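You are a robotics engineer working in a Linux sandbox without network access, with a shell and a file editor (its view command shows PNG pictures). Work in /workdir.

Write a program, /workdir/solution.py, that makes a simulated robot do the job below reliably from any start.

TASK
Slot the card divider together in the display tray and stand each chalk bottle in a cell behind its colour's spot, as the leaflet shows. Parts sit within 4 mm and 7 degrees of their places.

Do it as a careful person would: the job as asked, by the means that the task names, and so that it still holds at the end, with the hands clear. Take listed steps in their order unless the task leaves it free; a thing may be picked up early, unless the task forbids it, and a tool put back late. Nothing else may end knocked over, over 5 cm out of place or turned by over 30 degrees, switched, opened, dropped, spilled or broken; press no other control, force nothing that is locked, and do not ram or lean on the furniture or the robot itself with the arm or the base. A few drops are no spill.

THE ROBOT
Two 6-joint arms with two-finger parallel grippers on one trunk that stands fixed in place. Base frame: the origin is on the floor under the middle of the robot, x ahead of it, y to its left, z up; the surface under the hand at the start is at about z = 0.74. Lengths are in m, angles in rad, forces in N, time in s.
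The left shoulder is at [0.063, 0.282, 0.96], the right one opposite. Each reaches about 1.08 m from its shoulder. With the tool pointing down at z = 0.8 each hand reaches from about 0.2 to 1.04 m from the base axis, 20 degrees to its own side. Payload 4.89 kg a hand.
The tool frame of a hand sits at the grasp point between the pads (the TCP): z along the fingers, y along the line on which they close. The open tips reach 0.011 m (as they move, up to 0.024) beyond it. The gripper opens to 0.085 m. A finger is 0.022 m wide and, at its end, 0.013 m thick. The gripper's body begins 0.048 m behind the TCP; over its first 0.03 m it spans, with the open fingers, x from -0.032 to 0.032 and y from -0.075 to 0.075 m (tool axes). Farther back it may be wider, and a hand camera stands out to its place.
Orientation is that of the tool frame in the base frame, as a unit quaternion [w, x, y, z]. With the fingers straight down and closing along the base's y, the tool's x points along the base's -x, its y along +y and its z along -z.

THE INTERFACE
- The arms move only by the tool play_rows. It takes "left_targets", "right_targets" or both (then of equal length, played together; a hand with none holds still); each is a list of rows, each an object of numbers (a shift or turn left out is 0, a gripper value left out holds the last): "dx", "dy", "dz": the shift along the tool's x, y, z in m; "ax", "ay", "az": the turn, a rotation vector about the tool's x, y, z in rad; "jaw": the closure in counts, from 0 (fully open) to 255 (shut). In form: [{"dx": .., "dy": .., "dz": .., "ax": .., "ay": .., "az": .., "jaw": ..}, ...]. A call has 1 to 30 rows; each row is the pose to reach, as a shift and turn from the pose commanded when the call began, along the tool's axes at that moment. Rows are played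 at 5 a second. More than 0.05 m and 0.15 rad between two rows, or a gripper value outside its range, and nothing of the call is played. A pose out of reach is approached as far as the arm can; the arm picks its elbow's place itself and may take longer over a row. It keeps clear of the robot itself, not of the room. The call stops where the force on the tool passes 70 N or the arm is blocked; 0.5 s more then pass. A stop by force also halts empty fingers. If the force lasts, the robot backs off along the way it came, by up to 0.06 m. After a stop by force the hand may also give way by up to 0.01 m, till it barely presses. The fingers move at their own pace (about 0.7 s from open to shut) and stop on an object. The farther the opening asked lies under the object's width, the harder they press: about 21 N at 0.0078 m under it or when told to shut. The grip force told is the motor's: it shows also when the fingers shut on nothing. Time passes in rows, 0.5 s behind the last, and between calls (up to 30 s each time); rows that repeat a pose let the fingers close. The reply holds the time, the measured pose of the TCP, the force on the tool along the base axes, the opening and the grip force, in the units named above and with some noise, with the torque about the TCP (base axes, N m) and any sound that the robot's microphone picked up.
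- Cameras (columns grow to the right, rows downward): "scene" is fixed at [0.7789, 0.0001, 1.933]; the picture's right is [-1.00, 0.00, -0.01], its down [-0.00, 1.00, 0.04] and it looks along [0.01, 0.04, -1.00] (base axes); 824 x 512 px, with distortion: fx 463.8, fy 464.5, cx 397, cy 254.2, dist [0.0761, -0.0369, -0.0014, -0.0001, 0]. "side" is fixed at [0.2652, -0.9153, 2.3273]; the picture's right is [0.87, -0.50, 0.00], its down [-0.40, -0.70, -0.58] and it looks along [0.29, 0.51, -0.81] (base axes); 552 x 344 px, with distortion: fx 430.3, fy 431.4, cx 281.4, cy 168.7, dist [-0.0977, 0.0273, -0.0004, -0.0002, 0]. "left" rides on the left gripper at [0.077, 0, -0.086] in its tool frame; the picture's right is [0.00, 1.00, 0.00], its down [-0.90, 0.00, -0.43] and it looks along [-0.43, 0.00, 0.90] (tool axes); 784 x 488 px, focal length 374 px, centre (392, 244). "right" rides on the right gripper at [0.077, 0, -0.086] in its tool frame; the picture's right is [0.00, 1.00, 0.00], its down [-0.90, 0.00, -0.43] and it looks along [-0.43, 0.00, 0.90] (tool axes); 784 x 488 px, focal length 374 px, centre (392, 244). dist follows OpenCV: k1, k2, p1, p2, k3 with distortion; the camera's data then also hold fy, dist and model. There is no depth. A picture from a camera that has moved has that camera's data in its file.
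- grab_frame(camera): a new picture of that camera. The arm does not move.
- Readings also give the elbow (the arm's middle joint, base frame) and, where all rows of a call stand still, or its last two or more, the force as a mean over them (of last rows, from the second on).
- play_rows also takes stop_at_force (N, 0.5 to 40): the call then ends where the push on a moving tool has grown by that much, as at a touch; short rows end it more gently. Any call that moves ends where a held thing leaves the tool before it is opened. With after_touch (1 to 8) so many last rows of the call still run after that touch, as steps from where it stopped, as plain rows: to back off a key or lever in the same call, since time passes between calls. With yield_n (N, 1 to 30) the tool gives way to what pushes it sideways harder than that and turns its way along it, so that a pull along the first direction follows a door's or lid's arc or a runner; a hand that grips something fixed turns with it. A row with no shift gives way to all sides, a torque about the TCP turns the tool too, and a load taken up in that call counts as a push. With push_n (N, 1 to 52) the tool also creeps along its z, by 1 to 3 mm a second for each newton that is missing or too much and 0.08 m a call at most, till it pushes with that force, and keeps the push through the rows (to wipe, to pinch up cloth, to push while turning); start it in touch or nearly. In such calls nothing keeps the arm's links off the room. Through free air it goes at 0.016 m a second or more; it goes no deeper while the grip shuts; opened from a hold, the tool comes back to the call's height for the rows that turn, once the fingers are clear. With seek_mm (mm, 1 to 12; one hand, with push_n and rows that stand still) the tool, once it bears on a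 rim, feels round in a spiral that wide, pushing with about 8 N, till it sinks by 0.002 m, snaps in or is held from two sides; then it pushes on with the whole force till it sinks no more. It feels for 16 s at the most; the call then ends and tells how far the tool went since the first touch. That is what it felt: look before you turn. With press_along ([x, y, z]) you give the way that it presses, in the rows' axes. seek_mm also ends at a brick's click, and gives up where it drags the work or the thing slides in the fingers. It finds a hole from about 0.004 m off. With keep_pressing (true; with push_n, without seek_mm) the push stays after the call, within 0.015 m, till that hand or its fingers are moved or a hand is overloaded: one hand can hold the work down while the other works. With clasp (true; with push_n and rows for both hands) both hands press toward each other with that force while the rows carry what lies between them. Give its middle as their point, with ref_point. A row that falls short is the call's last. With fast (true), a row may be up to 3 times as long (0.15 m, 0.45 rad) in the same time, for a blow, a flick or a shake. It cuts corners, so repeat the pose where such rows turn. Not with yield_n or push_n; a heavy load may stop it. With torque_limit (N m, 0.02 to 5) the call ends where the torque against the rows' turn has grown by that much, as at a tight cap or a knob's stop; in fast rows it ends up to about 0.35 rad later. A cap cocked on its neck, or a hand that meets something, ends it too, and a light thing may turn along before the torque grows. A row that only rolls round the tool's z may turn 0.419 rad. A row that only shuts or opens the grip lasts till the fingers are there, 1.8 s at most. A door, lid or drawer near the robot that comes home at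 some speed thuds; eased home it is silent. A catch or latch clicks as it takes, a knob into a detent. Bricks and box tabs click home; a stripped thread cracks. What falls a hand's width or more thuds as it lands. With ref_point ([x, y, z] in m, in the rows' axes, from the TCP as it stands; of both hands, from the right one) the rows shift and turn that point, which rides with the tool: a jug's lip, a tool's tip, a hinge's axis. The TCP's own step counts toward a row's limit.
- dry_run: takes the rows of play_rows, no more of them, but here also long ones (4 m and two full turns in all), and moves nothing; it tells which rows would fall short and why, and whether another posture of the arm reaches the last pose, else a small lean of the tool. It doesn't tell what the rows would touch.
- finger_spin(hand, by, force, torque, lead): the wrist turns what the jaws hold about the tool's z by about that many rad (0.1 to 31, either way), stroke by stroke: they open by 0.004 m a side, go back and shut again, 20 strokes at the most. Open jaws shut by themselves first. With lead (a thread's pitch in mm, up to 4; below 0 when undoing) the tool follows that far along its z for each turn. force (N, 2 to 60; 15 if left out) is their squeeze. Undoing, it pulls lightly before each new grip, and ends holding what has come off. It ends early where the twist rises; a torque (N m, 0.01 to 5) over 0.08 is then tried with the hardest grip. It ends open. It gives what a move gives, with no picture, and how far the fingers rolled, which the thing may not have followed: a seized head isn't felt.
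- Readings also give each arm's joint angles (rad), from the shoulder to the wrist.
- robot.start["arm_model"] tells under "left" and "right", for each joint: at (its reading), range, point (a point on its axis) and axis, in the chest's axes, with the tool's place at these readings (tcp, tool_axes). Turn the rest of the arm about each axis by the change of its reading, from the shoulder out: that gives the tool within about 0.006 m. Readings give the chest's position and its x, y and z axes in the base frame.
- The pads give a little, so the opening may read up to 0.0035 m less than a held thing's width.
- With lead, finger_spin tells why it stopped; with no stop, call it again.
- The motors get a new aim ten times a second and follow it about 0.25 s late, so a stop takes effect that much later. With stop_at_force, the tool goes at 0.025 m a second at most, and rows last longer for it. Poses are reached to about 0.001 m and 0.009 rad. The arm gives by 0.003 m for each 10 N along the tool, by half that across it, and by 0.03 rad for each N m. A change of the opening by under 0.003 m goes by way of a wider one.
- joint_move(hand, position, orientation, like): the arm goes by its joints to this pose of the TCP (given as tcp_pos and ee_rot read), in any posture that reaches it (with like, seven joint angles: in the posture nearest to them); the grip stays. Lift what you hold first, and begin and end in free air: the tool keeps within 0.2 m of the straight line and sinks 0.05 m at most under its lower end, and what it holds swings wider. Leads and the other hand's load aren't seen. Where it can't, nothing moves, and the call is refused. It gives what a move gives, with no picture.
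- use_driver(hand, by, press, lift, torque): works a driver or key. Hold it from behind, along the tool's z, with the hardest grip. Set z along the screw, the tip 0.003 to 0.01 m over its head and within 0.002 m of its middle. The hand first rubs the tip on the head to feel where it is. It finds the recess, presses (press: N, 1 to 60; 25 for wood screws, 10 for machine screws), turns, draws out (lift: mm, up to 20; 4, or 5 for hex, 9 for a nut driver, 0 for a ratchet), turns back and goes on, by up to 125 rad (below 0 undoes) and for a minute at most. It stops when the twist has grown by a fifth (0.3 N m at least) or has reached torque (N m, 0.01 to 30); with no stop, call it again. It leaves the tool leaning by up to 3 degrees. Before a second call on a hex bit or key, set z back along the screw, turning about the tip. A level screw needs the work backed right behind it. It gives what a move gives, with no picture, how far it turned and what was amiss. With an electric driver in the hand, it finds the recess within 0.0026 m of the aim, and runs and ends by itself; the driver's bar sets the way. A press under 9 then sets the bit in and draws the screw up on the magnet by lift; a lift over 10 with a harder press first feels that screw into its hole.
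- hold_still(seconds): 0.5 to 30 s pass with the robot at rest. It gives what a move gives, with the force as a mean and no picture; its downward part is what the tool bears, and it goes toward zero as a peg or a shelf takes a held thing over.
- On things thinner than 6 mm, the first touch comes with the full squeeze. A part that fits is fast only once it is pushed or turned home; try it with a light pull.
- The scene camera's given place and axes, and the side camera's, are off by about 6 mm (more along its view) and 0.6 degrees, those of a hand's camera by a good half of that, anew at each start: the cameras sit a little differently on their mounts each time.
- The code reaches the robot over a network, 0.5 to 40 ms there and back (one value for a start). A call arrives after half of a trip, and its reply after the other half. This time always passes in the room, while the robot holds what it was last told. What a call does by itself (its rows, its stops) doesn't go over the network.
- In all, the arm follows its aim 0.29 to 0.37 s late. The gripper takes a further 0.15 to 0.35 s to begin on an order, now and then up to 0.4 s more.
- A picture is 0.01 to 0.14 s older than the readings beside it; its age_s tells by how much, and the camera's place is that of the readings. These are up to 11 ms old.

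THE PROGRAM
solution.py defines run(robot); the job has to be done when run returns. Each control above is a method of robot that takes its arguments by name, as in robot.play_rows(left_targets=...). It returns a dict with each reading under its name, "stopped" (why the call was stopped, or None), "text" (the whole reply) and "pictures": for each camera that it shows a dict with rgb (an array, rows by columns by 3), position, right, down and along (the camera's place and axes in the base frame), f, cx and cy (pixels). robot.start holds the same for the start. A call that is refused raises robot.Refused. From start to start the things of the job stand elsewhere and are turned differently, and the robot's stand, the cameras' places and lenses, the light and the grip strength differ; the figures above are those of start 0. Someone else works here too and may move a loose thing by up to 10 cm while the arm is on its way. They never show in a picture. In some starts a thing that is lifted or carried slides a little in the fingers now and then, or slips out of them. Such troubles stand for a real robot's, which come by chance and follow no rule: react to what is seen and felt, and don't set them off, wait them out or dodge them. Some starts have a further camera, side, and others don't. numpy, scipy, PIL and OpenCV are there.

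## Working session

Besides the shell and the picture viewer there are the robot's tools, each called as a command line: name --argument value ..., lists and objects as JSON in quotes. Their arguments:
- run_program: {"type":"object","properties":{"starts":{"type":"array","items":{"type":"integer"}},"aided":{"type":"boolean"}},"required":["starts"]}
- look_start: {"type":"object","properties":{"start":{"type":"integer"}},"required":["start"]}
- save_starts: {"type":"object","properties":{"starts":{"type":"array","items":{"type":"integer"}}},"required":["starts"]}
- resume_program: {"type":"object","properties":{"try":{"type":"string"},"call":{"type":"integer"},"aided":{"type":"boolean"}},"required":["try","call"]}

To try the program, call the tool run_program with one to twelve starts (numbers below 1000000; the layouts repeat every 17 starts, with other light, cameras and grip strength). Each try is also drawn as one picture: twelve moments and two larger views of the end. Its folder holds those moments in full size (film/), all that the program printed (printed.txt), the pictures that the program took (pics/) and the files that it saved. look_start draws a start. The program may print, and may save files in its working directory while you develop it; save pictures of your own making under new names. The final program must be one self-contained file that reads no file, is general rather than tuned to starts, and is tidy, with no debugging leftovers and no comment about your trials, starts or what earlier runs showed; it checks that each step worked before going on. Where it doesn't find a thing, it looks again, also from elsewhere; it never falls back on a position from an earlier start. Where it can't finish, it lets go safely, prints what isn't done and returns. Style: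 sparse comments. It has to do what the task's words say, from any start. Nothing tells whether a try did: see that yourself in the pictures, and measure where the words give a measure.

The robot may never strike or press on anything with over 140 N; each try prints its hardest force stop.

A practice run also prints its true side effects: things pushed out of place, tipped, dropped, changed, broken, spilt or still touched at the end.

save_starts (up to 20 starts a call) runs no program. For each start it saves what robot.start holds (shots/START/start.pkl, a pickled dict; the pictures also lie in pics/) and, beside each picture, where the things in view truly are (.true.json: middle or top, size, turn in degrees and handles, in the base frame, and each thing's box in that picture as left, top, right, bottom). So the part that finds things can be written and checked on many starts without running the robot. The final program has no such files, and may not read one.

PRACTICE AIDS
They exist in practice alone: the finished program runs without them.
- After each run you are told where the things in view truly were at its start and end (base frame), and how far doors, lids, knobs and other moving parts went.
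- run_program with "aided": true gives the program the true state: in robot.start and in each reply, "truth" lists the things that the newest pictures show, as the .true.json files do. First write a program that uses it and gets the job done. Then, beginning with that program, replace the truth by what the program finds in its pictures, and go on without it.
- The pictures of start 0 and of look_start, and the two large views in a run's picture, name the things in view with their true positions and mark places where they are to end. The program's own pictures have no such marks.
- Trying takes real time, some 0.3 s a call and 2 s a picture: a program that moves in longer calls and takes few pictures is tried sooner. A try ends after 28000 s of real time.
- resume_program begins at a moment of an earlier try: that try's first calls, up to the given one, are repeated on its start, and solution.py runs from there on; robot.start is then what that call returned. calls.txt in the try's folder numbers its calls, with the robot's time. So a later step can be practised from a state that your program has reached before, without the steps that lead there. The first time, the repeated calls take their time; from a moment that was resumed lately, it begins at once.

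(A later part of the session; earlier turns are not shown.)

```bash
cd /workdir; ls; wc -l src/*.py; cat build.sh; ls dev; md5sum solution.py dev/solution_v4.py
```

```text
build.sh
dev
montage.py
pics
runs
shots
solution.py
src
src_v1
src_v2
src_v3
src_v4
start0
v
  150 src/a_base.py
  222 src/b_view.py
  118 src/c_tray.py
   91 src/d_strips.py
  141 src/e_bottles.py
  179 src/f_strays.py
  236 src/g_hand.py
  766 src/h_job.py
 1903 total
#!/bin/sh
cd /workdir; cat src/[a-z]_*.py > solution.py
[ "$1" = dev ] && cat dev/wrap.py >> solution.py
[ -n "$2" ] && cat dev/$2.py >> solution.py
python3 -m pyflakes solution.py 2>/dev/null; python3 -c "import solution"
aided2.py
b1.py
base0.py
base1.py
base2.py
dragx.py
drop3.py
drop4.py
drop5.py
drop6.py
drop_bottles.py
drop_strips.py
drop_strips2.py
exp_d.py
exp_w.py
k1.py
k2.py
k3.py
k4.py
k5.py
lib.py
light.pkl
mkresume.py
mounts.pkl
o.png
pivot.py
pv.py
r32_a.png
r32_b.png
reject.py
resume.py
s1.py
s102.png
s108.png
s109.png
s115.png
s2.py
s3.py
s4.py
s5.py
sheet.py
solution_v3.py
solution_v4.py
strays.pkl
sub.py
t1.py
t10.py
t11.py
t12.py
t13.py
t14.py
t15.py
t16.py
t2.py
t3.py
t3b.py
t4.py
t4b.py
t4c.py
t4d.py
t4e.py
t5.py
t6.py
t7.py
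t8.py
t9.py
trim.py
util.py
wrap.py
5f733e0b9463cb582ccc1de99a24c128  solution.py
0d9dbf3259c0b94b38c4f8b583cc7090  dev/solution_v4.py
```

```bash
cd /workdir; cat src/a_base.py src/b_view.py src/c_tray.py
```

```text
"""Builds the card divider in the display tray and fills its cells with the chalk bottles."""
import contextlib
import functools
import itertools

import cv2
import numpy as np
from scipy.ndimage import gaussian_filter1d
from scipy.spatial import cKDTree
from scipy.spatial.transform import Rotation

UP = np.array([0.0, 0.0, 1.0])
FLIP = np.diag([-1.0, 1.0, -1.0])
LENS = np.array([0.077, 0.0, -0.086])
LENS_AXES = np.array([[0.0, 1.0, 0.0], [-0.90259, 0.0, -0.4305], [-0.4305, 0.0, 0.90259]])

TABLE = 0.74
RIM = 0.804
TRAY_DEPTH = 0.054
TRAY_HALF = np.array([0.052, 0.105])
WALL = 0.003
JIG_PLATE = 0.006
PITCH = 0.053
CARD = 0.003
CARD_WIDTHS = (0.0012, 0.006)
STRIP_HEIGHT = 0.07
LONG, SHORT = 0.207, 0.101
GROOVES = (0.0825, -0.0825, -0.0275, 0.0275)
GROOVE_FLOOR = 0.008
BLOCK = np.array([0.22, 0.12, 0.024])
BODY = 0.0225
# A bottle's parts, as (height, radius).
HEEL = ((0.0, 0.0215), (0.018, BODY))
LABEL = ((0.018, BODY), (0.052, BODY))
SHOULDER = ((0.052, BODY), (0.0705, BODY), (0.085, 0.012))
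CAP = ((0.088, 0.0132), (0.1105, 0.0132))
CIRCLE = np.array([(np.cos(a), np.sin(a)) for a in np.linspace(0, 2 * np.pi, 24, endpoint=False)])
COLOURS = ("red", "yellow", "blue", "green")
CELLS = [(row, column) for row in range(2) for column in range(4)]

# Grasps are planned for a point on the pads, this far beyond the TCP.
PAD = 0.012
STRIP_BITE = 0.013
# Any lower, and the pads' ends catch on the cap's lower edge.
CAP_BITE = 0.103
BODY_BITE = 0.058
HEEL_BITE = 0.025
CARRY = 1.0


def rot(vector):
    return Rotation.from_rotvec(vector).as_matrix()


def rotvec(matrix):
    return Rotation.from_matrix(matrix).as_rotvec()


def unit(v):
    return v / np.maximum(np.linalg.norm(v, axis=-1, keepdims=True), 1e-12)


def first(option):
    return option[0]


def frame(x, y):
    """Axes with the first along x and the second towards y."""
    z = unit(np.cross(x, y))
    return np.column_stack([unit(x), np.cross(z, unit(x)), z])


def wrap(degrees):
    return (degrees + 180) % 360 - 180


def flat(yaw):
    return np.array([np.cos(np.radians(yaw)), np.sin(np.radians(yaw)), 0.0])


def heading(v):
    return np.degrees(np.arctan2(v[1], v[0]))


def turn(yaw):
    return rot(UP * np.radians(yaw))


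def at_height(p, z):
    return np.array([p[0], p[1], z])


def box(low, high):
    return np.array(list(itertools.product(*zip(low, high))), float)


def skin(corners, spacing=0.006):
    """Points on the faces of a box."""
    sides = corners[[4, 2, 1]] - corners[0]
    steps = [np.linspace(0, 1, 2 + int(np.linalg.norm(side) / spacing)) for side in sides]
    shares = np.stack(np.meshgrid(*steps), axis=-1).reshape(-1, 3)
    return corners[0] + shares[np.any(shares % 1 == 0, axis=1)] @ sides


def tool(yaw=0.0, lean=0.0, roll=0.0):
    """Tool axes: straight down at zero, the fingers pointing towards yaw when leaning."""
    return Rotation.from_euler("ZYX", [yaw, -lean, roll], degrees=True).as_matrix() @ FLIP


def tool_angles(axes):
    return Rotation.from_matrix(axes @ FLIP).as_euler("ZYX", degrees=True) * [1, -1, 1]


def tcp_for(point, axes):
    return point - PAD * axes[:, 2]


def tip_reach(width):
    return np.interp(width, (0.0, 0.03, 0.045, 0.06, 0.073, 0.0856), (0.024, 0.0234, 0.0216, 0.019, 0.0153, 0.0107))


def finger_boxes(width, knuckles=True):
    """Corners of the pads and the links behind them, in the tool frame."""
    tip, y = tip_reach(width), width / 2
    parts = [box([-0.011, y, tip - 0.038], [0.011, y + 0.014, tip]),
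             box([-0.014, y, tip - 0.05], [0.014, y + 0.021, tip - 0.034]),
             box([-0.02, y - 0.004, tip - 0.07], [0.02, y + 0.022, tip - 0.046]),
             box([-0.008, y, tip - 0.062], [0.008, y + 0.04, tip - 0.041])]
    parts += [box([-0.015, 0.0, -0.06], [0.015, 0.075, -0.05])] * knuckles
    return parts + [part * [1, -1, 1] for part in parts]


@functools.lru_cache(None)
def hand_boxes(*widths):
    """The fingers at these openings, the camera, the gripper's body and the wrist."""
    camera = LENS + box([-0.023, -0.023, -0.028], [0.023, 0.023, 0.002]) @ LENS_AXES
    fingers = [part for width in widths for part in finger_boxes(width, knuckles=False)]
    return np.array(fingers + [camera, box([-0.036, -0.04, -0.15], [0.036, 0.04, -0.05]),
                               box([-0.05, -0.05, -0.3], [0.05, 0.05, -0.15])])


def hand_room(tcp, axes, widths, points):
    """The least gap, up to 0.02 m, between the hand and the points or the table."""
    parts, local = hand_boxes(*widths), (points - tcp) @ axes
    local = local[np.all(np.abs(local - [0.03, 0, -0.13]) < [0.11, 0.11, 0.18], axis=1)]
    gaps = [np.maximum(low - local, local - high).max(axis=1).min(initial=0.02)
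            for low, high in zip(parts.min(axis=1), parts.max(axis=1))]
    return min(*gaps, tcp[2] + (parts @ axes[2]).min() - TABLE)


# Hue as the angle of (log red/green, log blue/green), its leeway, and the least and most chroma.
PAINTS = {"red": (-3, 20, 0.5, 9), "yellow": (-80, 11, 0.65, 9), "green": (-147, 25, 0.35, 9),
          "blue": (127, 25, 0.4, 9), "brown": (-55, 13, 0.22, 0.9)}
OPPONENTS = {"red": (1, -0.5, -0.5), "yellow": (0.5, 0.5, -1), "green": (-0.7, 1, -0.3),
             "blue": (-0.7, -0.3, 1), "brown": (1, 0, -1)}


def camera_axes(picture):
    return Rotation.from_matrix(np.array([picture[k] for k in ("right", "down", "along")], float)).as_matrix()


def commonest(values, radius):
    return values[np.argmax(cKDTree(values).query_ball_point(values, radius, return_length=True))]


class View:
    """A hand camera's picture, taken at a tool pose; mount is the camera's offset from its given place."""

    def __init__(self, picture, tcp, axes, width, mount, casts):
        self.tcp, self.tool_axes, self.width = tcp, axes, width
        self.focal = picture["f"]
        self.middle = np.array([picture["cx"], picture["cy"]]) - 0.5
        rgb = np.asarray(picture["rgb"])
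        self.shape = rgb.shape[:2]
        self.set_mount(np.zeros(6) if mount is None else mount)
        hidden = self.render([tcp + part @ axes.T for part in finger_boxes(width)])
        grow = 25 if mount is None else 7
        self.free = cv2.dilate(hidden.astype(np.uint8), np.ones((grow, grow), np.uint8)) == 0
        self._balance(cv2.GaussianBlur(rgb.astype(np.float32), (0, 0), 0.7), casts)
        light = self.rgb @ np.array([0.3, 0.4, 0.3], np.float32)
        self.cache = {"light": light, "shade": 40 * np.log(light + 10)}

    def set_mount(self, mount):
        self.mount = np.array(mount)
        self.place = self.tcp + self.tool_axes @ (LENS + mount[:3])
        self.axes = rot(mount[3:]) @ LENS_AXES @ self.tool_axes.T

    def _balance(self, rgb, casts):
        """Takes out the colour cast, starting from the camera's earlier ones or else from the commonest tint."""
        some = np.log(rgb[::4, ::4][self.free[::4, ::4]] + 6)
        some = some[some[:, 1] > np.log(35)] if (some[:, 1] > np.log(35)).any() else some
        tint = some - some[:, 1:2]
        self.cast = np.median(casts, axis=0) if casts else commonest(tint[::10], 0.04)
        for radius in (0.2, 0.15, 0.08):
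            grey = np.linalg.norm(tint - self.cast, axis=1) < radius
            if grey.sum() > 100:
                self.cast = np.median(tint[grey], axis=0)
        self.rgb = rgb * (np.exp(-self.cast) * 110 / np.exp(np.median(some[:, 1]))).astype(np.float32)

    def channel(self, name):
        if name not in self.cache:
            self.cache[name] = self.rgb @ np.array(OPPONENTS[name], np.float32)
        return self.cache[name]

    def mask(self, paint):
        if "hue" not in self.cache:
            log = np.log(cv2.GaussianBlur(self.rgb, (0, 0), 0.8) + 6)
            a, b = log[..., 0] - log[..., 1], log[..., 2] - log[..., 1]
            self.cache["hue"] = np.degrees(np.arctan2(b, a)), np.hypot(a, b)
        if ("mask", paint) not in self.cache:
            hue, chroma = self.cache["hue"]
            aim, leeway, least, most = PAINTS[paint]
            found = (np.abs(wrap(hue - aim)) < leeway) & (chroma > least) & (chroma < most) & self.free
            speck = np.ones((3, 3), np.uint8)
            self.cache["mask", paint] = cv2.morphologyEx(found.astype(np.uint8), cv2.MORPH_OPEN, speck) > 0
        return self.cache["mask", paint]

    def votes(self, paint):
        """1 where the colour shows, -1 where it doesn't, 0 where another bottle or a finger may hide it."""
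        if ("votes", paint) not in self.cache:
            others = np.any([self.mask(other) for other in COLOURS if other != paint], axis=0)
            votes = np.where(self.mask(paint), 1.0, np.where(others | ~self.free, 0.0, -1.0))
            self.cache["votes", paint] = cv2.GaussianBlur(votes.astype(np.float32), (0, 0), 1.5)
        return self.cache["votes", paint]

    def pixel(self, points):
        local = (np.asarray(points) - self.place) @ self.axes.T
        return local[..., :2] / np.maximum(local[..., 2:], 0.005) * self.focal + self.middle

    def rays(self, pixels):
        xy = (np.asarray(pixels, float) - self.middle) / self.focal
        return unit(np.concatenate([xy, np.ones_like(xy[..., :1])], axis=-1) @ self.axes)

    def on_level(self, pixels, z):
        rays = self.rays(pixels)
        return self.place + rays * (z - self.place[2]) / np.minimum(rays[..., 2:], -1e-3)

    def sees(self, points, border=3):
        u, v = np.moveaxis(np.rint(self.pixel(points)).astype(int), -1, 0)
        rows, columns = self.shape
        inside = (u >= border) & (u < columns - border) & (v >= border) & (v < rows - border)
        return inside & self.free[np.clip(v, 0, rows - 1), np.clip(u, 0, columns - 1)]

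    def sample(self, image, pixels):
        pixels = np.asarray(pixels, np.float32)
        grid = pixels.reshape(len(pixels), -1, 2)
        values = cv2.remap(np.asarray(image, np.float32), grid, None, cv2.INTER_LINEAR, borderMode=cv2.BORDER_REPLICATE)
        return values.reshape(pixels.shape[:-1])

    def render(self, bodies, shrink=1, window=None):
        """The silhouette of convex bodies, each given by its corners."""
        left, top, right, bottom = window or (0, 0, -(-self.shape[1] // shrink), -(-self.shape[0] // shrink))
        image = np.zeros((bottom - top, right - left), np.uint8)
        for corners in bodies:
            pixels = np.clip(self.pixel(corners) / shrink - (left, top), -4000, 4000)
            cv2.fillConvexPoly(image, cv2.convexHull(np.rint(pixels * 16).astype(np.int32)), 1, shift=4)
        return image > 0

    def blobs(self, paint, least_area, z, bridge=1):
        """Patches of a colour, each with its pixels and where they would lie at height z."""
        mask = self.mask(paint)
        count, labels = cv2.connectedComponents(cv2.dilate(mask.astype(np.uint8), np.ones((bridge, bridge), np.uint8)))
        labels[~mask] = 0
        found = []
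        for label in np.flatnonzero(np.bincount(labels.ravel(), minlength=count) > 20):
            if label:
                pixels = np.argwhere(labels == label)[:, ::-1]
                points = self.on_level(pixels, z)
                middle = np.median(points, axis=0)
                area = len(pixels) * (np.linalg.norm(middle - self.place) / self.focal) ** 2
                if area > least_area and 0.4 < middle[0] < 1.35 and abs(middle[1]) < 0.9:
                    found.append((labels == label, points))
        return found


class Edge:
    """Model points on an edge, with the channel that is higher towards the inner points."""

    def __init__(self, view, points, tangents, inner, channel, usable=True):
        self.view, self.channel = view, channel
        self.pixels = view.pixel(points)
        self.points, self.tangents, self.inner, self.usable = points, tangents, inner, usable

    def response(self, grid, along, normals):
        image = self.view.channel(self.channel)
        ahead, behind = (np.mean([self.view.sample(image, grid + (k * along + side * normals)[:, None])
                                  for k in (-1.5, 0, 1.5)], axis=0) for side in (0.5, -0.5))
        return (ahead - behind - 1.5) / 4

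    def search(self, reach):
        """Where the edge lies near each point, its normal, how clear it is and whether it should show."""
        view = self.view
        along = unit(view.pixel(self.points + 1e-4 * self.tangents) - self.pixels)
        normals = along[:, ::-1] * [1, -1]
        normals *= np.where(np.sum(normals * (view.pixel(self.inner) - self.pixels), axis=1) < 0, -1, 1)[:, None]
        steps = np.arange(-reach - 0.5, reach + 0.51, 0.5)
        value = self.response(self.pixels[:, None] + steps[:, None] * normals[:, None], along, normals)
        peaks = (value[:, 1:-1] >= value[:, :-2]) & (value[:, 1:-1] >= value[:, 2:])
        score = value[:, 1:-1] * peaks * np.exp(-0.5 * (steps[1:-1] / reach) ** 2)
        best, rows = score.argmax(axis=1) + 1, np.arange(len(value))
        before, top, after = (value[rows, best + k] for k in (-1, 0, 1))
        offset = steps[best] + 0.25 * np.clip((before - after) / np.minimum(before - 2 * top + after, -1e-6), -1, 1)
        wanted = view.sees(self.points) & self.usable
        weight = np.clip(top, 0, 1) * (score.max(axis=1) > 0) * wanted
        return self.pixels + offset[:, None] * normals, normals, weight, wanted


class Crest(Edge):
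    """Points a millimetre apart along a card's cut edge, which is known by its stripes."""

    def response(self, grid, along, normals):
        view = self.view
        width = np.abs(np.sum((view.pixel(self.inner) - self.pixels) * normals, axis=1))
        shade = np.mean([view.sample(view.channel("shade"), grid + (k * width[:, None] * normals)[:, None])
                         for k in np.linspace(-0.4, 0.4, 5)], axis=0) / 40
        ripple = gaussian_filter1d(shade, 0.6, axis=0) - gaussian_filter1d(shade, 2.5, axis=0)
        seen = (view.sees(self.points) & self.usable)[:, None]
        energy = gaussian_filter1d(np.minimum(np.abs(ripple), 0.15) * seen, 6, axis=0)
        return (energy - 0.015) / 0.02


def line(a, b, count, trim=0.04):
    points = a + np.linspace(trim, 1 - trim, count)[:, None] * (b - a)
    return points, np.tile(unit(b - a), (count, 1))


def fit_edges(model, guess, spread, reaches):
    """Moves the parameters till model(parameters) lies on the pictures' edges.

    Gives the parameters, their standard errors and the share of the visible edge points that agree.
    """
    guess, spread = np.array(guess, float), np.array(spread, float)
    x = guess.copy()
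    for reach in reaches:
        marks, normals, weight, wanted = (np.concatenate(part) for part in zip(*[e.search(reach) for e in model(x)]))

        def misses(at):
            return np.sum((np.concatenate([e.pixels for e in model(at)]) - marks) * normals, axis=1)

        start = misses(x)
        slopes = np.stack([(misses(x + 0.01 * step) - start) / 0.01 for step in np.diag(spread)], axis=1)
        change, miss = np.zeros(len(x)), start
        for scale in np.geomspace(reach, max(0.5, reach / 6), 6):
            trust = weight / (1 + (miss / scale) ** 2) ** 2
            normal = slopes.T @ (slopes * trust[:, None]) + np.eye(len(x))
            change = -np.linalg.solve(normal, slopes.T @ (trust * start) + (x - guess) / spread)
            miss = start + slopes @ change
        x = x + change * spread
    agreeing = np.sum((np.abs(miss) < 1.2) & (weight > 0.1)) / max(wanted.sum(), 12)
    return x, np.sqrt(np.diag(np.linalg.inv(normal))) * spread, agreeing


def climb(score, start, steps, halvings=3):
    x, steps = np.array(start, float), np.array(steps, float)
    best = score(x)
    for _ in range(halvings + 1):
        for _ in range(25):
            before, moves = best, np.diag(steps)[steps > 0]
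            for step in np.vstack([moves, -moves]):
                value = score(x + step)
                if value > best:
                    x, best = x + step, value
            if best == before:
                break
        steps = steps / 2
    return best, x


def overlap(a, b):
    return np.count_nonzero(a & b) / max(np.count_nonzero(a | b), 1)


class Tray:
    """Its frame lies in the middle of the rim, x from the spots' wall to the back and y to the left."""

    def __init__(self, x, y, z=RIM, yaw=0.0):
        self.values = np.array([x, y, z, yaw], float)
        self.middle, self.yaw, self.axes = self.values[:3], yaw, turn(yaw)
        self.floor = z - TRAY_DEPTH

    def point(self, x, y, z=0.0):
        return self.middle + self.axes @ [x, y, z]

    def local(self, points):
        return (np.asarray(points) - self.middle) @ self.axes

    def corners(self, z=0.0, grow=0.0):
        x, y = TRAY_HALF + grow
        return np.array([self.point(i * x, j * y, z) for i, j in ((1, 1), (1, -1), (-1, -1), (-1, 1))])

    def covers(self, p, grow=0.0):
        return bool(np.all(np.abs(self.local(p)[:2]) < TRAY_HALF + grow))

    def has_table_at(self, points):
        return bool(np.all(np.abs(self.local(points)[:, :2] - (0.075, 0)) < (0.225, 0.6)))

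    def cell(self, row, column):
        return self.point((0.5 - row) * PITCH, (1.5 - column) * PITCH, -TRAY_DEPTH)

    def skin(self):
        """Points on the walls, and on the stops and the plate of the jig around them."""
        rings = [(z, WALL / 2) for z in np.linspace(-0.06, 0, 11)]
        rings += [(-0.042, 0.008), (-0.042, 0.013), (-0.042, 0.018), (-0.05, 0.018), (-0.058, 0.025), (-0.058, 0.032)]
        return np.concatenate([line(self.corners(*ring)[i], self.corners(*ring)[i - 1], 20 + i % 2 * 20, 0)[0]
                               for ring in rings for i in range(4)])

    def within(self, view, points, z, margin):
        """Whether the lines of sight to the points cross the tray's inside at height z."""
        rays = points - view.place
        crossing = view.place + rays * (z - view.place[2]) / np.minimum(rays[..., 2:], -1e-6)
        return np.all(np.abs(self.local(crossing)[..., :2]) < TRAY_HALF - margin, axis=-1)

    def hides(self, view, points):
        """Whether the points lie in the tray and behind a wall."""
        inside = np.all(np.abs(self.local(points)[..., :2]) < TRAY_HALF + 0.001, axis=-1) & (points[..., 2] < RIM)
        return inside & ~self.within(view, points, RIM, 0)

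    def edges(self, view, rough=False):
        """The floor's and the rim's edges; if rough, only those that bound the dark floor in the picture."""
        top, bottom, outer = self.corners(), self.corners(-TRAY_DEPTH), self.corners(0, WALL)
        found = []
        for i in range(4):
            count = 24 if i % 2 == 0 else 48
            floor, tangents = line(bottom[i], bottom[i - 1], count, 0.08)
            rim, _ = line(top[i], top[i - 1], count)
            channel = "shade" if rough else "light"
            over_floor = self.within(view, rim, self.floor, 0.003)
            found += [Edge(view, floor, tangents, floor + 0.01 * UP, channel, self.within(view, floor, RIM, 0.003)),
                      Edge(view, rim, tangents, outer[i], channel, over_floor | (not rough))]
        return found


def find_tray(view):
    """The tray by its brown floor, seen through the opening, inside a white rim."""
    best, found = 0.6, None
    for patch, points in view.blobs("brown", 0.003, RIM - TRAY_DEPTH):
        patch, free = patch[::2, ::2], view.free[::2, ::2]

        def score(x):
            tray = Tray(x[0], x[1], RIM, x[2])
            floor = view.render([tray.corners(-TRAY_DEPTH)], 2) & view.render([tray.corners()], 2)
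            return overlap(floor & free, patch)

        middle = np.median(points, axis=0)
        start = max(([middle[0], middle[1], yaw] for yaw in range(-75, 90, 15)), key=score)
        value, x = climb(score, start, [0.01, 0.01, 6])
        if value > best and view.sees(Tray(x[0], x[1], RIM, x[2]).corners()).sum() >= 3:
            spread = [0.01, 0.01, 0.004, 3]
            x, _, _ = fit_edges(lambda t: Tray(*t).edges(view, True), [x[0], x[1], RIM, x[2]], spread, (10, 5))
            x, _, agreeing = fit_edges(lambda t: Tray(*t).edges(view), x, spread, (3, 2))
            if agreeing > 0.7:
                best, found = value, Tray(*x)
    return found


def calibrate(tray, groups):
    """Fits the tray and, for each group of views, the mount of the camera that took them."""
    def model(x, rough=False):
        edges = []
        for k, views in enumerate(groups):
            for view in views:
                view.set_mount(x[4 + 6 * k:10 + 6 * k])
                edges += Tray(*x[:4]).edges(view, rough)
        return edges

    x = np.concatenate([at_height(tray.middle, RIM), [tray.yaw]] + [views[0].mount for views in groups])
    spread = [0.01, 0.01, 0.0002, 2] + ([0.004] * 3 + [0.008] * 3) * len(groups)
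    x, _, _ = fit_edges(lambda at: model(at, True), x, spread, (24, 14, 8, 4))
    x, _, agreeing = fit_edges(model, x, spread, (4, 2.5, 2))
    model(x)
    return Tray(*x[:4]) if agreeing > 0.8 else None


def refit_tray(tray, views):
    """The tray by its rim alone, for when it is no longer empty."""
    x, _, agreeing = fit_edges(lambda at: [e for view in views for e in Tray(*at).edges(view)[1::2]],
                               tray.values, [0.002, 0.002, 0.0001, 0.5], (5, 3, 2))
    return Tray(*x) if agreeing > 0.8 else tray


def read_spots(tray, views):
    """The colours of the spots on the front wall from left to right, or None."""
    spots = []
    for column in range(4):
        patch = np.array([tray.point(-TRAY_HALF[0] - WALL, (1.5 - column) * PITCH + y, z)
                          for y in np.linspace(-0.008, 0.008, 9) for z in np.linspace(-0.05, -0.008, 22)])
        counts = {paint: sum(np.sum(view.sample(view.mask(paint), view.pixel(patch)) * view.sees(patch))
                             for view in views if tray.local(view.place)[0] < -0.08) for paint in COLOURS}
        spots.append(max(counts, key=counts.get) if max(counts.values()) > 20 else None)
    return spots if set(spots) == set(COLOURS) else None
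```

```bash
cd /workdir; cat src/d_strips.py src/e_bottles.py src/f_strays.py
```

```text
class Strip:
    """Its frame lies in the middle of the top edge, x along that edge and z up."""

    def __init__(self, length, top, axes):
        self.length, self.top, self.axes = length, top, axes
        self.middle = self.point(0, 0, -STRIP_HEIGHT / 2)
        self.yaw, self.pitch = heading(axes[:, 0]), np.degrees(np.arcsin(np.clip(axes[2, 0], -1, 1)))
        self.upright = axes[2, 2] > 0.965

    def point(self, x, y=0.0, z=0.0):
        return self.top + self.axes @ [x, y, z]

    def moved(self, shift, degrees=(0, 0, 0)):
        return Strip(self.length, self.point(*shift), self.axes @ rot(np.radians(degrees)))

    def within(self, other, reach=(0.02, 0.008, 0.02)):
        """Whether it takes up about the same room as the other strip or a part of it."""
        half = np.array([other.length, CARD, STRIP_HEIGHT]) / 2
        return bool(np.all(np.abs((self.corners() - other.middle) @ other.axes) < half + reach))

    def corners(self):
        half = np.array([self.length, CARD, STRIP_HEIGHT]) / 2
        return self.middle + box(-half, half) @ self.axes.T

    def edges(self, view, usable=lambda points: True):
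        half = self.length / 2
        points, tangents = line(self.point(0.004 - half), self.point(half - 0.004), round(self.length * 1000) - 7, 0)
        found = [Crest(view, points, tangents, points + CARD * self.axes[:, 1], "light", usable(points))]
        ahead, aside, _ = (view.place - self.top) @ self.axes
        for end in (-half, half):
            face = np.sign(aside) * np.sign(half - ahead * np.sign(end)) * CARD / 2
            points, tangents = line(self.point(end, face, -0.004), self.point(end, face, -0.018), 12, 0)
            found.append(Edge(view, points, tangents, self.point(0, face, -0.01), "brown",
                              usable(points) & (abs(aside) > 0.03)))
        return found


def fit_strip(strip, views, spread, reaches, usable=lambda points: True):
    """The strip where the views show it, or None; spread is along, across, up, yaw and pitch."""
    def moved(x):
        return strip.moved(x[:3], (0, x[4], x[3]))

    x, _, agreeing = fit_edges(lambda at: [e for view in views for e in moved(at).edges(view, usable)],
                               np.zeros(5), spread, reaches)
    return moved(x) if agreeing > 0.5 else None


class Block:
    """The grooved block; its yaw points from the short strips to the long one."""

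    def __init__(self, x, y, yaw):
        self.values = np.array([x, y, yaw], float)
        self.foot, self.yaw = np.array([x, y, TABLE]), yaw

    def corners(self):
        return self.foot + box(-BLOCK * [0.5, 0.5, 0], BLOCK * [0.5, 0.5, 1]) @ turn(self.yaw).T

    def strip(self, groove):
        top = self.foot + GROOVES[groove] * flat(self.yaw) + (GROOVE_FLOOR + STRIP_HEIGHT) * UP
        return Strip(SHORT if groove else LONG, top, turn(self.yaw - 90))

    def match(self, view, patch, grooves, strays, shrink):
        strips = [self.strip(groove) for groove in grooves] + strays
        shape = view.render([self.corners()] + [strip.corners() for strip in strips], shrink)
        return overlap(shape & view.free[::shrink, ::shrink], patch[::shrink, ::shrink])


def find_block(view, grooves, strays, tray, known=None):
    """The block with strips in the given grooves, by its outline; strays are strips that lie elsewhere."""
    best, found = 0.8, None
    for patch, points in view.blobs("brown", 0.008, TABLE + BLOCK[2], bridge=5):
        middle = np.median(points, axis=0)
        if tray.covers(middle, 0.02):
            continue
        joined = [strip for strip in strays if patch[view.render([strip.corners()])].any()]

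        def fit(start, shrink, steps, halvings):
            return climb(lambda x: Block(*x).match(view, patch, grooves, joined, shrink), start, steps, halvings)

        yaws = range(0, 360, 20) if known is None else known.yaw + np.arange(-60, 61, 20)
        starts = [(*middle[:2], yaw) for yaw in yaws] + ([] if known is None else [known.values])
        rough = [fit(start, 4, [0.02, 0.02, 10], 1) for start in starts]
        for _, start in sorted(rough, key=lambda result: -result[0])[:3]:
            value, x = fit(start, 2, [0.006, 0.006, 3], 3)
            if value > best and view.sees(Block(*x).corners()).sum() >= 4:
                best, found = value, Block(*x)
    return found




class Bottle:
    """Known by the middle of its foot and the direction of its axis."""

    def __init__(self, paint, foot, axis=UP):
        self.paint, self.foot, self.axis = paint, np.array(foot, float), unit(np.array(axis, float))
        self.standing, self.lying = self.axis[2] > 1 - 1e-9, abs(self.axis[2]) < 1e-9
        self.axes = np.roll(frame(self.axis, UP + [0.001, 0, 0]), -1, axis=1)

    def point(self, height):
        return self.foot + height * self.axis

    def moved(self, shift, degrees=(0, 0, 0)):
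        axis = rot(np.radians(degrees)) @ self.axis
        return Bottle(self.paint, self.point(0.06) + shift - 0.06 * axis, axis)

    def near(self, other):
        return np.linalg.norm(self.point(0.05) - other.point(0.05)) < 0.038

    def rings(self, profile):
        return np.vstack([self.point(height) + radius * CIRCLE @ self.axes.T[:2] for height, radius in profile])

    def skin(self):
        heights = np.linspace(0, CAP[1][0], 15)
        return self.rings(zip(heights, np.interp(heights, *zip(*HEEL, *SHOULDER, *CAP))))

    def hull(self):
        return self.rings(CAP + SHOULDER + (() if self.standing else HEEL))

    def rule_out(self, views):
        """Keeps its patches from counting for another bottle of its colour."""
        for view in views:
            view.votes(self.paint)[view.render([self.rings(HEEL + SHOULDER), self.rings(CAP)])] = 0

    def votes(self, view):
        """The picture's votes within the outline of the coloured parts, less what the label hides of them."""
        pixels = np.clip(view.pixel(self.hull()), 0, np.array(view.shape[::-1]) - 1).astype(int)
        (left, top), (right, bottom) = pixels.min(axis=0), pixels.max(axis=0) + 1
        eye = (view.place - self.foot) @ self.axis
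        parts = (SHOULDER, CAP) + (() if self.standing else (HEEL, LABEL))
        painted = np.zeros((bottom - top, right - left), bool)
        for part in sorted(parts, key=lambda p: min(eye - p[0][0], p[-1][0] - eye)):
            painted[view.render([self.rings(part)], window=(left, top, right, bottom))] = part is not LABEL
        return view.votes(self.paint)[top:bottom, left:right][painted]

    def score(self, views):
        return sum(self.votes(view).sum() for view in views)

    def shares(self, views):
        """For each view that shows most of the bottle, how well it agrees: 1 at best."""
        found = [self.votes(view) for view in views if view.sees(self.hull()).mean() > 0.6]
        return [votes.sum() / np.abs(votes).sum() for votes in found if np.abs(votes).sum() > 0.4 * len(votes) > 0]

    def shows(self, views):
        """Whether two or more views agree on it; what a fallen one lies behind or leans on may hide parts of it."""
        shares = self.shares(views)
        if self.standing:
            return len(shares) > 1 and min(shares) > 0.75
        return len(shares) > 1 and np.median(shares) > (0.7 if self.lying else 0.55)

    def edges(self, view):
        """The far arcs of an upright bottle's cap and shoulder, which show above the divider."""
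        away = heading(self.foot - view.place)
        outward = np.array([flat(away + angle) for angle in range(-100, 101, 8)])
        return [Edge(view, self.point(height) + radius * outward, np.cross(outward, UP), self.point(height), self.paint)
                for height, radius in (CAP[1], SHOULDER[1])]


def refit_bottle(bottle, views, step=0.004, halvings=4):
    """The bottle near where it was: standing, lying or leaning as before."""
    leaning = not bottle.standing and not bottle.lying
    steps = step * np.array([1, 1, 1, 2000, 2000, 2000]) * [1, 1, leaning, leaning, leaning, not bottle.standing]
    _, x = climb(lambda at: bottle.moved(at[:3], at[3:]).score(views), np.zeros(6), steps, halvings)
    return bottle.moved(x[:3], x[3:])


def bottle_in_cell(bottle, views):
    """The bottle as it stands in the tray near there, or None."""
    rough = refit_bottle(bottle, views, 0.002, 1)
    if min(rough.shares(views), default=0) < 0.35 or not rough.near(bottle):
        return None
    x, errors, _ = fit_edges(lambda at: [e for view in views for e in Bottle(bottle.paint, at).edges(view)],
                             rough.foot, [0.003, 0.003, 0.0001], (6, 4, 2))
    return Bottle(bottle.paint, x) if errors.max() < 0.001 else None


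def bottle_on_table(tray, paint, view, pixel, views):
    """The bottle, standing or lying beside the tray, whose shoulder shows at the pixel; or None."""
    high, low = view.on_level(pixel, TABLE + 0.07), view.on_level(pixel, TABLE + BODY)
    lying = [Bottle(paint, low - 0.065 * flat(yaw), flat(yaw)) for yaw in range(0, 360, 20)]
    for guess in (Bottle(paint, at_height(high, TABLE)), max(lying, key=lambda b: b.score([view]))):
        bottle = refit_bottle(guess, [view], 0.008, 1)
        if min(bottle.shares([view]), default=0) > 0.55 and not tray.covers(bottle.point(0.055), 0.01):
            bottle = refit_bottle(bottle, views, 0.004, 2)
            if bottle.shows(views):
                return bottle
    return None


def bottle_anywhere(paint, view, pixel, views):
    """The same for a bottle in any pose; the other views tell how far along the line of sight it is."""
    points = np.array([view.on_level(pixel, z) for z in np.arange(0.76, 0.92, 0.005)])
    support = np.sum([v.sample(v.votes(paint), v.pixel(points)) * v.sees(points) for v in views], axis=0)
    if support.max() < 2.5:
        return None
    point = points[gaussian_filter1d(support, 2).argmax()]
    views = sorted((v for v in views if v.sees(point)), key=lambda v: np.linalg.norm(v.place - point))[:5]
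    axes = [tool(yaw, lean)[:, 2] for yaw in range(0, 360, 30) for lean in range(15, 180, 30)]
    fits = []
    for height in (0.07, 0.005):
        guesses = sorted((Bottle(paint, point - height * axis, axis) for axis in axes), key=lambda b: -b.score(views))
        fits += [refit_bottle(guess, views, 0.008, 2) for guess in guesses[:2]]
    bottle = max(fits, key=lambda b: b.score(views))
    return bottle if bottle.shows(views) and bottle.skin()[:, 2].min() > TABLE - 0.005 else None


def find_bottles(views, known, finder):
    """The bottles, other than the known ones, that the finder makes of the views' coloured patches."""
    found, tried = [], []
    for bottle in known:
        bottle.rule_out(views)
    for paint, view in itertools.product(COLOURS, views):
        room = cv2.distanceTransform((view.votes(paint) > 0).astype(np.uint8), cv2.DIST_L2, 3)
        peaks = np.argwhere((room > 6) & (room == cv2.dilate(room, np.ones((21, 21), np.uint8))))
        for v, u in sorted(peaks, key=lambda peak: -room[peak[0], peak[1]]):
            place, others = view.on_level((u, v), TABLE + 0.07), [b for b in known + found if b.paint == paint]
            if len(others) > 1 or view.votes(paint)[v, u] == 0 or any(np.linalg.norm(place - p) < 0.005 for p in tried):
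                continue
            tried.append(place)
            bottle = 0.4 < place[0] < 1.25 and abs(place[1]) < 0.9 and finder(paint, view, (u, v), views)
            if bottle and not any(bottle.near(other) for other in others):
                bottle.rule_out(views)
                found.append(bottle)
    return found


def opening_for(height):
    return 0.048 if height == CAP_BITE else 0.064


class Lines:
    """The straight edges in and around a view's card, and how far each pixel is from one of each direction."""

    DIRECTIONS = 16

    def __init__(self, view, tray):
        self.view, self.tray, self.card = view, tray, view.mask("brown")
        detector = cv2.createLineSegmentDetector(scale=1.0, quant=3.0)
        found = [detector.detect(np.clip(image, 0, 255).astype(np.uint8))[0]
                 for image in (6 * (view.channel("shade") - 145), 3 * (view.channel("brown") + 10))]
        ends = np.concatenate([np.zeros((0, 1, 4))] + [part for part in found if part is not None]).reshape(-1, 2, 2)
        along = np.diff(ends, axis=1)
        beside = (cv2.dilate(self.card.astype(np.uint8), np.ones((9, 9), np.uint8)) > 0) & view.free
        wanted = self.at(beside, ends[:, :1] + np.linspace(0, 1, 9)[:, None] * along).mean(axis=1) > 0.5
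        wanted &= np.linalg.norm(along[:, 0], axis=1) > 9
        self.ends, self.distance = ends[wanted], np.empty((self.DIRECTIONS, *view.shape), np.float32)
        for k in range(self.DIRECTIONS):
            image = np.ones(view.shape, np.uint8)
            alike = (self.direction(along[wanted, 0]) - k + 1) % self.DIRECTIONS < 2
            cv2.polylines(image, list(np.rint(self.ends[alike] * 16).astype(np.int32)), False, 0, shift=4)
            self.distance[k] = np.minimum(cv2.distanceTransform(image, cv2.DIST_L2, 3), 1000)

    def direction(self, along):
        return np.arctan2(along[..., 1], along[..., 0]) / np.pi * self.DIRECTIONS

    def at(self, image, pixels, *layer):
        u, v = np.moveaxis(np.clip(np.rint(pixels).astype(int), 0, np.array(self.view.shape[::-1]) - 1), -1, 0)
        return image[(*layer, v, u)]

    def sees(self, points):
        return self.view.sees(points) & ~self.tray.hides(self.view, points)

    def support(self, points, tangents, leeway):
        """From 0 to 1, how well an edge shows at each point; a third where the point is out of sight."""
        pixels = self.view.pixel(points)
        k = np.rint(self.direction(self.view.pixel(points + 1e-3 * tangents) - pixels)).astype(int) % self.DIRECTIONS
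        return np.where(self.sees(points), 1 / (1 + (self.at(self.distance, pixels, k) / leeway) ** 2), 1 / 3)

    def likeness(self, length, tops, axes, spacing, leeway):
        """How much the view looks like a strip in each of these poses: 1 at best."""
        points, tangents, face = (part @ np.swapaxes(axes, -1, -2) for part in outline(length, spacing))
        facing = np.sign(np.sum((self.view.place - tops) * axes[..., 1], axis=-1, keepdims=True))
        front = (tops + facing * axes[..., 1] * CARD / 2)[..., None, :]
        bare = self.sees(front + face) & ~self.at(self.card, self.view.pixel(front + face))
        return self.support(front + points, tangents, leeway).mean(axis=-1) - 0.5 * bare.mean(axis=-1)


@functools.lru_cache(None)
def outline(length, spacing):
    """In a strip's own frame: points on its outline and slots, their tangents, and points on its face."""
    x, z = length / 2, -STRIP_HEIGHT
    sides = [(-x, 0, x, 0), (-x, z, x, z), (-x, 0, -x, z), (x, 0, x, z)]
    for along, mouth in [(0, z)] if length == SHORT else [(-PITCH, 0), (0, 0), (PITCH, 0)]:
        sides += [(along + side, mouth, along + side, z / 2) for side in (-0.002, 0.002)]
    parts = []
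    for x0, z0, x1, z1 in sides:
        size = np.hypot(x1 - x0, z1 - z0)
        parts.append(line(np.array([x0, 0, z0]), np.array([x1, 0, z1]), round(size / spacing), 0.006 / size))
    face = [(along, 0, up) for along in np.linspace(0.01 - x, x - 0.01, 4) for up in (-0.01, z / 2, z + 0.01)]
    return [np.concatenate(part) for part in zip(*parts)] + [np.array(face)]


def edges_in_space(pictures):
    """The ends of the straight edges that two views fix and the others bear out."""
    found = []
    for a, b in itertools.permutations(pictures, 2):
        rays = a.view.rays(a.ends[np.linalg.norm(a.ends[:, 1] - a.ends[:, 0], axis=1) > 20])
        planes = unit(np.cross(*np.moveaxis(b.view.rays(b.ends), 1, 0)))
        slopes = np.einsum("iek,jk->ije", rays, planes)
        depths = (planes @ (b.view.place - a.view.place))[:, None] / np.where(np.abs(slopes) > 0.1, slopes, 1e-9)
        ends = (a.view.place + depths[..., None] * rays[:, None]).reshape(-1, 2, 3)
        found.append(ends[np.all(np.abs(ends[..., 2] - TABLE - 0.07) < 0.075, axis=1)])
    ends = np.concatenate(found)
    along = np.diff(ends, axis=1)
    points = ends[:, :1] + np.linspace(0.1, 0.9, 7)[:, None] * along
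    support = np.mean([picture.support(points, unit(along), 2).mean(axis=1) for picture in pictures], axis=0)
    order = np.argsort(-support * np.linalg.norm(along[:, 0], axis=1) ** 0.3)
    kept = np.zeros((0, 2, 3))
    for edge in ends[order][support[order] > 0.45]:
        apart = np.linalg.norm(np.cross(edge - kept[:, :1], unit(np.diff(kept, axis=1))), axis=2).max(axis=1)
        if len(kept) < 80 and np.all(apart > 0.004):
            kept = np.concatenate([kept, edge[None]])
    return kept


def fit_loose_strip(strip, pictures, leeways=(4, 1.5), free=(1, 1, 1, 1, 1, 1)):
    """Its likeness and the strip, shifted and turned as far as free allows to where the pictures show it."""
    for leeway in leeways:
        def score(x):
            moved = strip.moved(x[:3], x[3:])
            return np.mean([p.likeness(strip.length, moved.top, moved.axes, 0.004, leeway) for p in pictures])

        value, x = climb(score, np.zeros(6), leeway * np.array([0.001, 0.001, 0.001, 1.2, 0.6, 0.6]) * free, 2)
        strip = strip.moved(x[:3], x[3:])
    return value, strip


def fit_either_way(strip, pictures):
    flipped = strip.moved((0, 0, -STRIP_HEIGHT), (180, 0, 0))
    return max((fit_loose_strip(start, pictures) for start in (strip, flipped)), key=first)


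def levelled(strip, likeness, pictures):
    """The strip lying quite flat on the table or on the block, if the pictures bear that out; else as it is."""
    if abs(strip.axes[2, 1]) < 0.98:
        return strip
    level = min((TABLE, TABLE + BLOCK[2]), key=lambda z: abs(z - strip.middle[2]))
    axes = frame(at_height(strip.axes[:, 0], 0), strip.axes[2, 1] * UP)
    lying = Strip(strip.length, at_height(strip.middle, level + CARD / 2) + axes[:, 2] * STRIP_HEIGHT / 2, axes)
    value, lying = fit_loose_strip(lying, pictures, (1.5,), (1, 0, 1, 0, 1, 0))
    return lying if value > likeness - 0.06 else strip


def guess_loose_strips(length, pictures, others):
    """Poses in which a strip other than the known ones may lie, the likeliest first."""
    guesses = []
    for ends, lengthwise in itertools.product(edges_in_space(pictures), (True, False)):
        size, other_size = (length, STRIP_HEIGHT) if lengthwise else (STRIP_HEIGHT, length)
        along, spare = unit(ends[1] - ends[0]), abs(size - np.linalg.norm(ends[1] - ends[0])) / 2
        spun = frame(along, UP + 0.01) @ rot(np.radians(np.arange(0, 360, 5))[:, None] * [1, 0, 0])
        slides = ends.mean(axis=0) + np.linspace(-spare, spare, 1 + int(spare / 0.005))[:, None] * along
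        middles = (slides[:, None] + other_size / 2 * spun[:, :, 2]).reshape(-1, 3)
        axes = np.tile(spun if lengthwise else spun @ rot([0, np.pi / 2, 0]), (len(slides), 1, 1))
        lowest = middles[:, 2] - np.abs(axes[:, 2]) @ [length / 2, 0, STRIP_HEIGHT / 2]
        resting = np.abs(lowest - TABLE - 0.04) < 0.046
        middles, axes = np.tile(middles[resting], (2, 1)), np.concatenate([axes[resting], axes[resting] @ FLIP])
        tops = middles + axes[:, :, 2] * STRIP_HEIGHT / 2
        values = np.mean([picture.likeness(length, tops, axes, 0.014, 4) for picture in pictures], axis=0)
        guesses += [(values[k], Strip(length, tops[k], axes[k])) for k in np.argsort(-values)[:12]]
    tried = []
    for _, guess in sorted(guesses, key=first, reverse=True):
        known = any(guess.within(other, (0.02, 0.012, 0.025)) for other in others)
        if len(tried) < 8 and not known and not any(guess.within(other, 0.012) for other in tried):
            tried.append(guess)
    found = []
    for value, strip in sorted((fit_either_way(guess, pictures) for guess in tried), key=first, reverse=True):
        if value > 0.45 and not any(strip.within(other) for other in others + found):
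            found.append(strip)
    return found


def find_sunk_strip(tray, pictures):
    """The long strip if it has gone over inside the tray, where it can only lean on a wall or lie flat."""
    guesses = []
    for side, gap in itertools.product((1, -1), np.linspace(0, 0.106, 54)):
        on_rim = np.hypot(gap, TRAY_DEPTH) < STRIP_HEIGHT
        tilt = np.arctan2(gap, TRAY_DEPTH) if on_rim else np.arcsin(min(1.0, gap / STRIP_HEIGHT))
        axes = turn(tray.yaw + 90 * side) @ rot([tilt, 0, 0])
        strip = Strip(LONG, tray.point(side * (TRAY_HALF[0] - gap), 0, -TRAY_DEPTH), axes)
        strip = strip.moved((0, CARD / 2, STRIP_HEIGHT))
        guesses.append((np.mean([p.likeness(LONG, strip.top, axes, 0.004, 3) for p in pictures]), strip))
    likeness, strip = max(guesses, key=first)
    return strip if likeness > 0.46 else None


def loose_grips(length):
    """Ways to hold a strip, in its own frame: a cost, the TCP, the tool's axes, and the openings before and after."""
    half = np.array([length, 0, STRIP_HEIGHT]) / 2
    for along, spin in itertools.product(np.linspace(-1, 1, 5), (0, 180)):
        for up, angle, inset in itertools.product((1, 0, -1), range(0, 360, 30), (0.01, 0.002)):
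            axes = rot([0, np.radians(angle), 0]) @ tool(spin)
            point = np.array([along, 0, up]) * (half - inset)
            if np.any(np.abs(point - (inset + 0.015) * axes[:, 2]) > half + 0.002):
                cost = 15 * (inset < 0.01) + 100 * abs(point[0])
                yield cost, tcp_for(point - half * UP, axes), axes, (0.026, CARD)
        for side, lean in itertools.product((90, -90), (0, 12, -12)):
            axes = rot([np.radians(side), 0, 0]) @ tool(spin, lean)
            point = np.array([along * (half[0] - 0.02), 0, -half[2]])
            short = tip_reach(STRIP_HEIGHT) + 0.003 + 0.011 * abs(axes[1, 0])
            yield 15 + abs(lean) + 200 * abs(point[0]), point - short * axes[:, 2], axes, (0.078, STRIP_HEIGHT)


def corner_grips(length):
    """The TCP and the tool's axes, in a strip's frame, that hold a top corner and leave the middle free."""
    for lean, side in itertools.product((45, 60, 35), (1, -1)):
        axes = tool(90 + 90 * side, lean)
        yield tcp_for(np.array([side * (length / 2 - 0.011), 0, -0.015]), axes), axes
```

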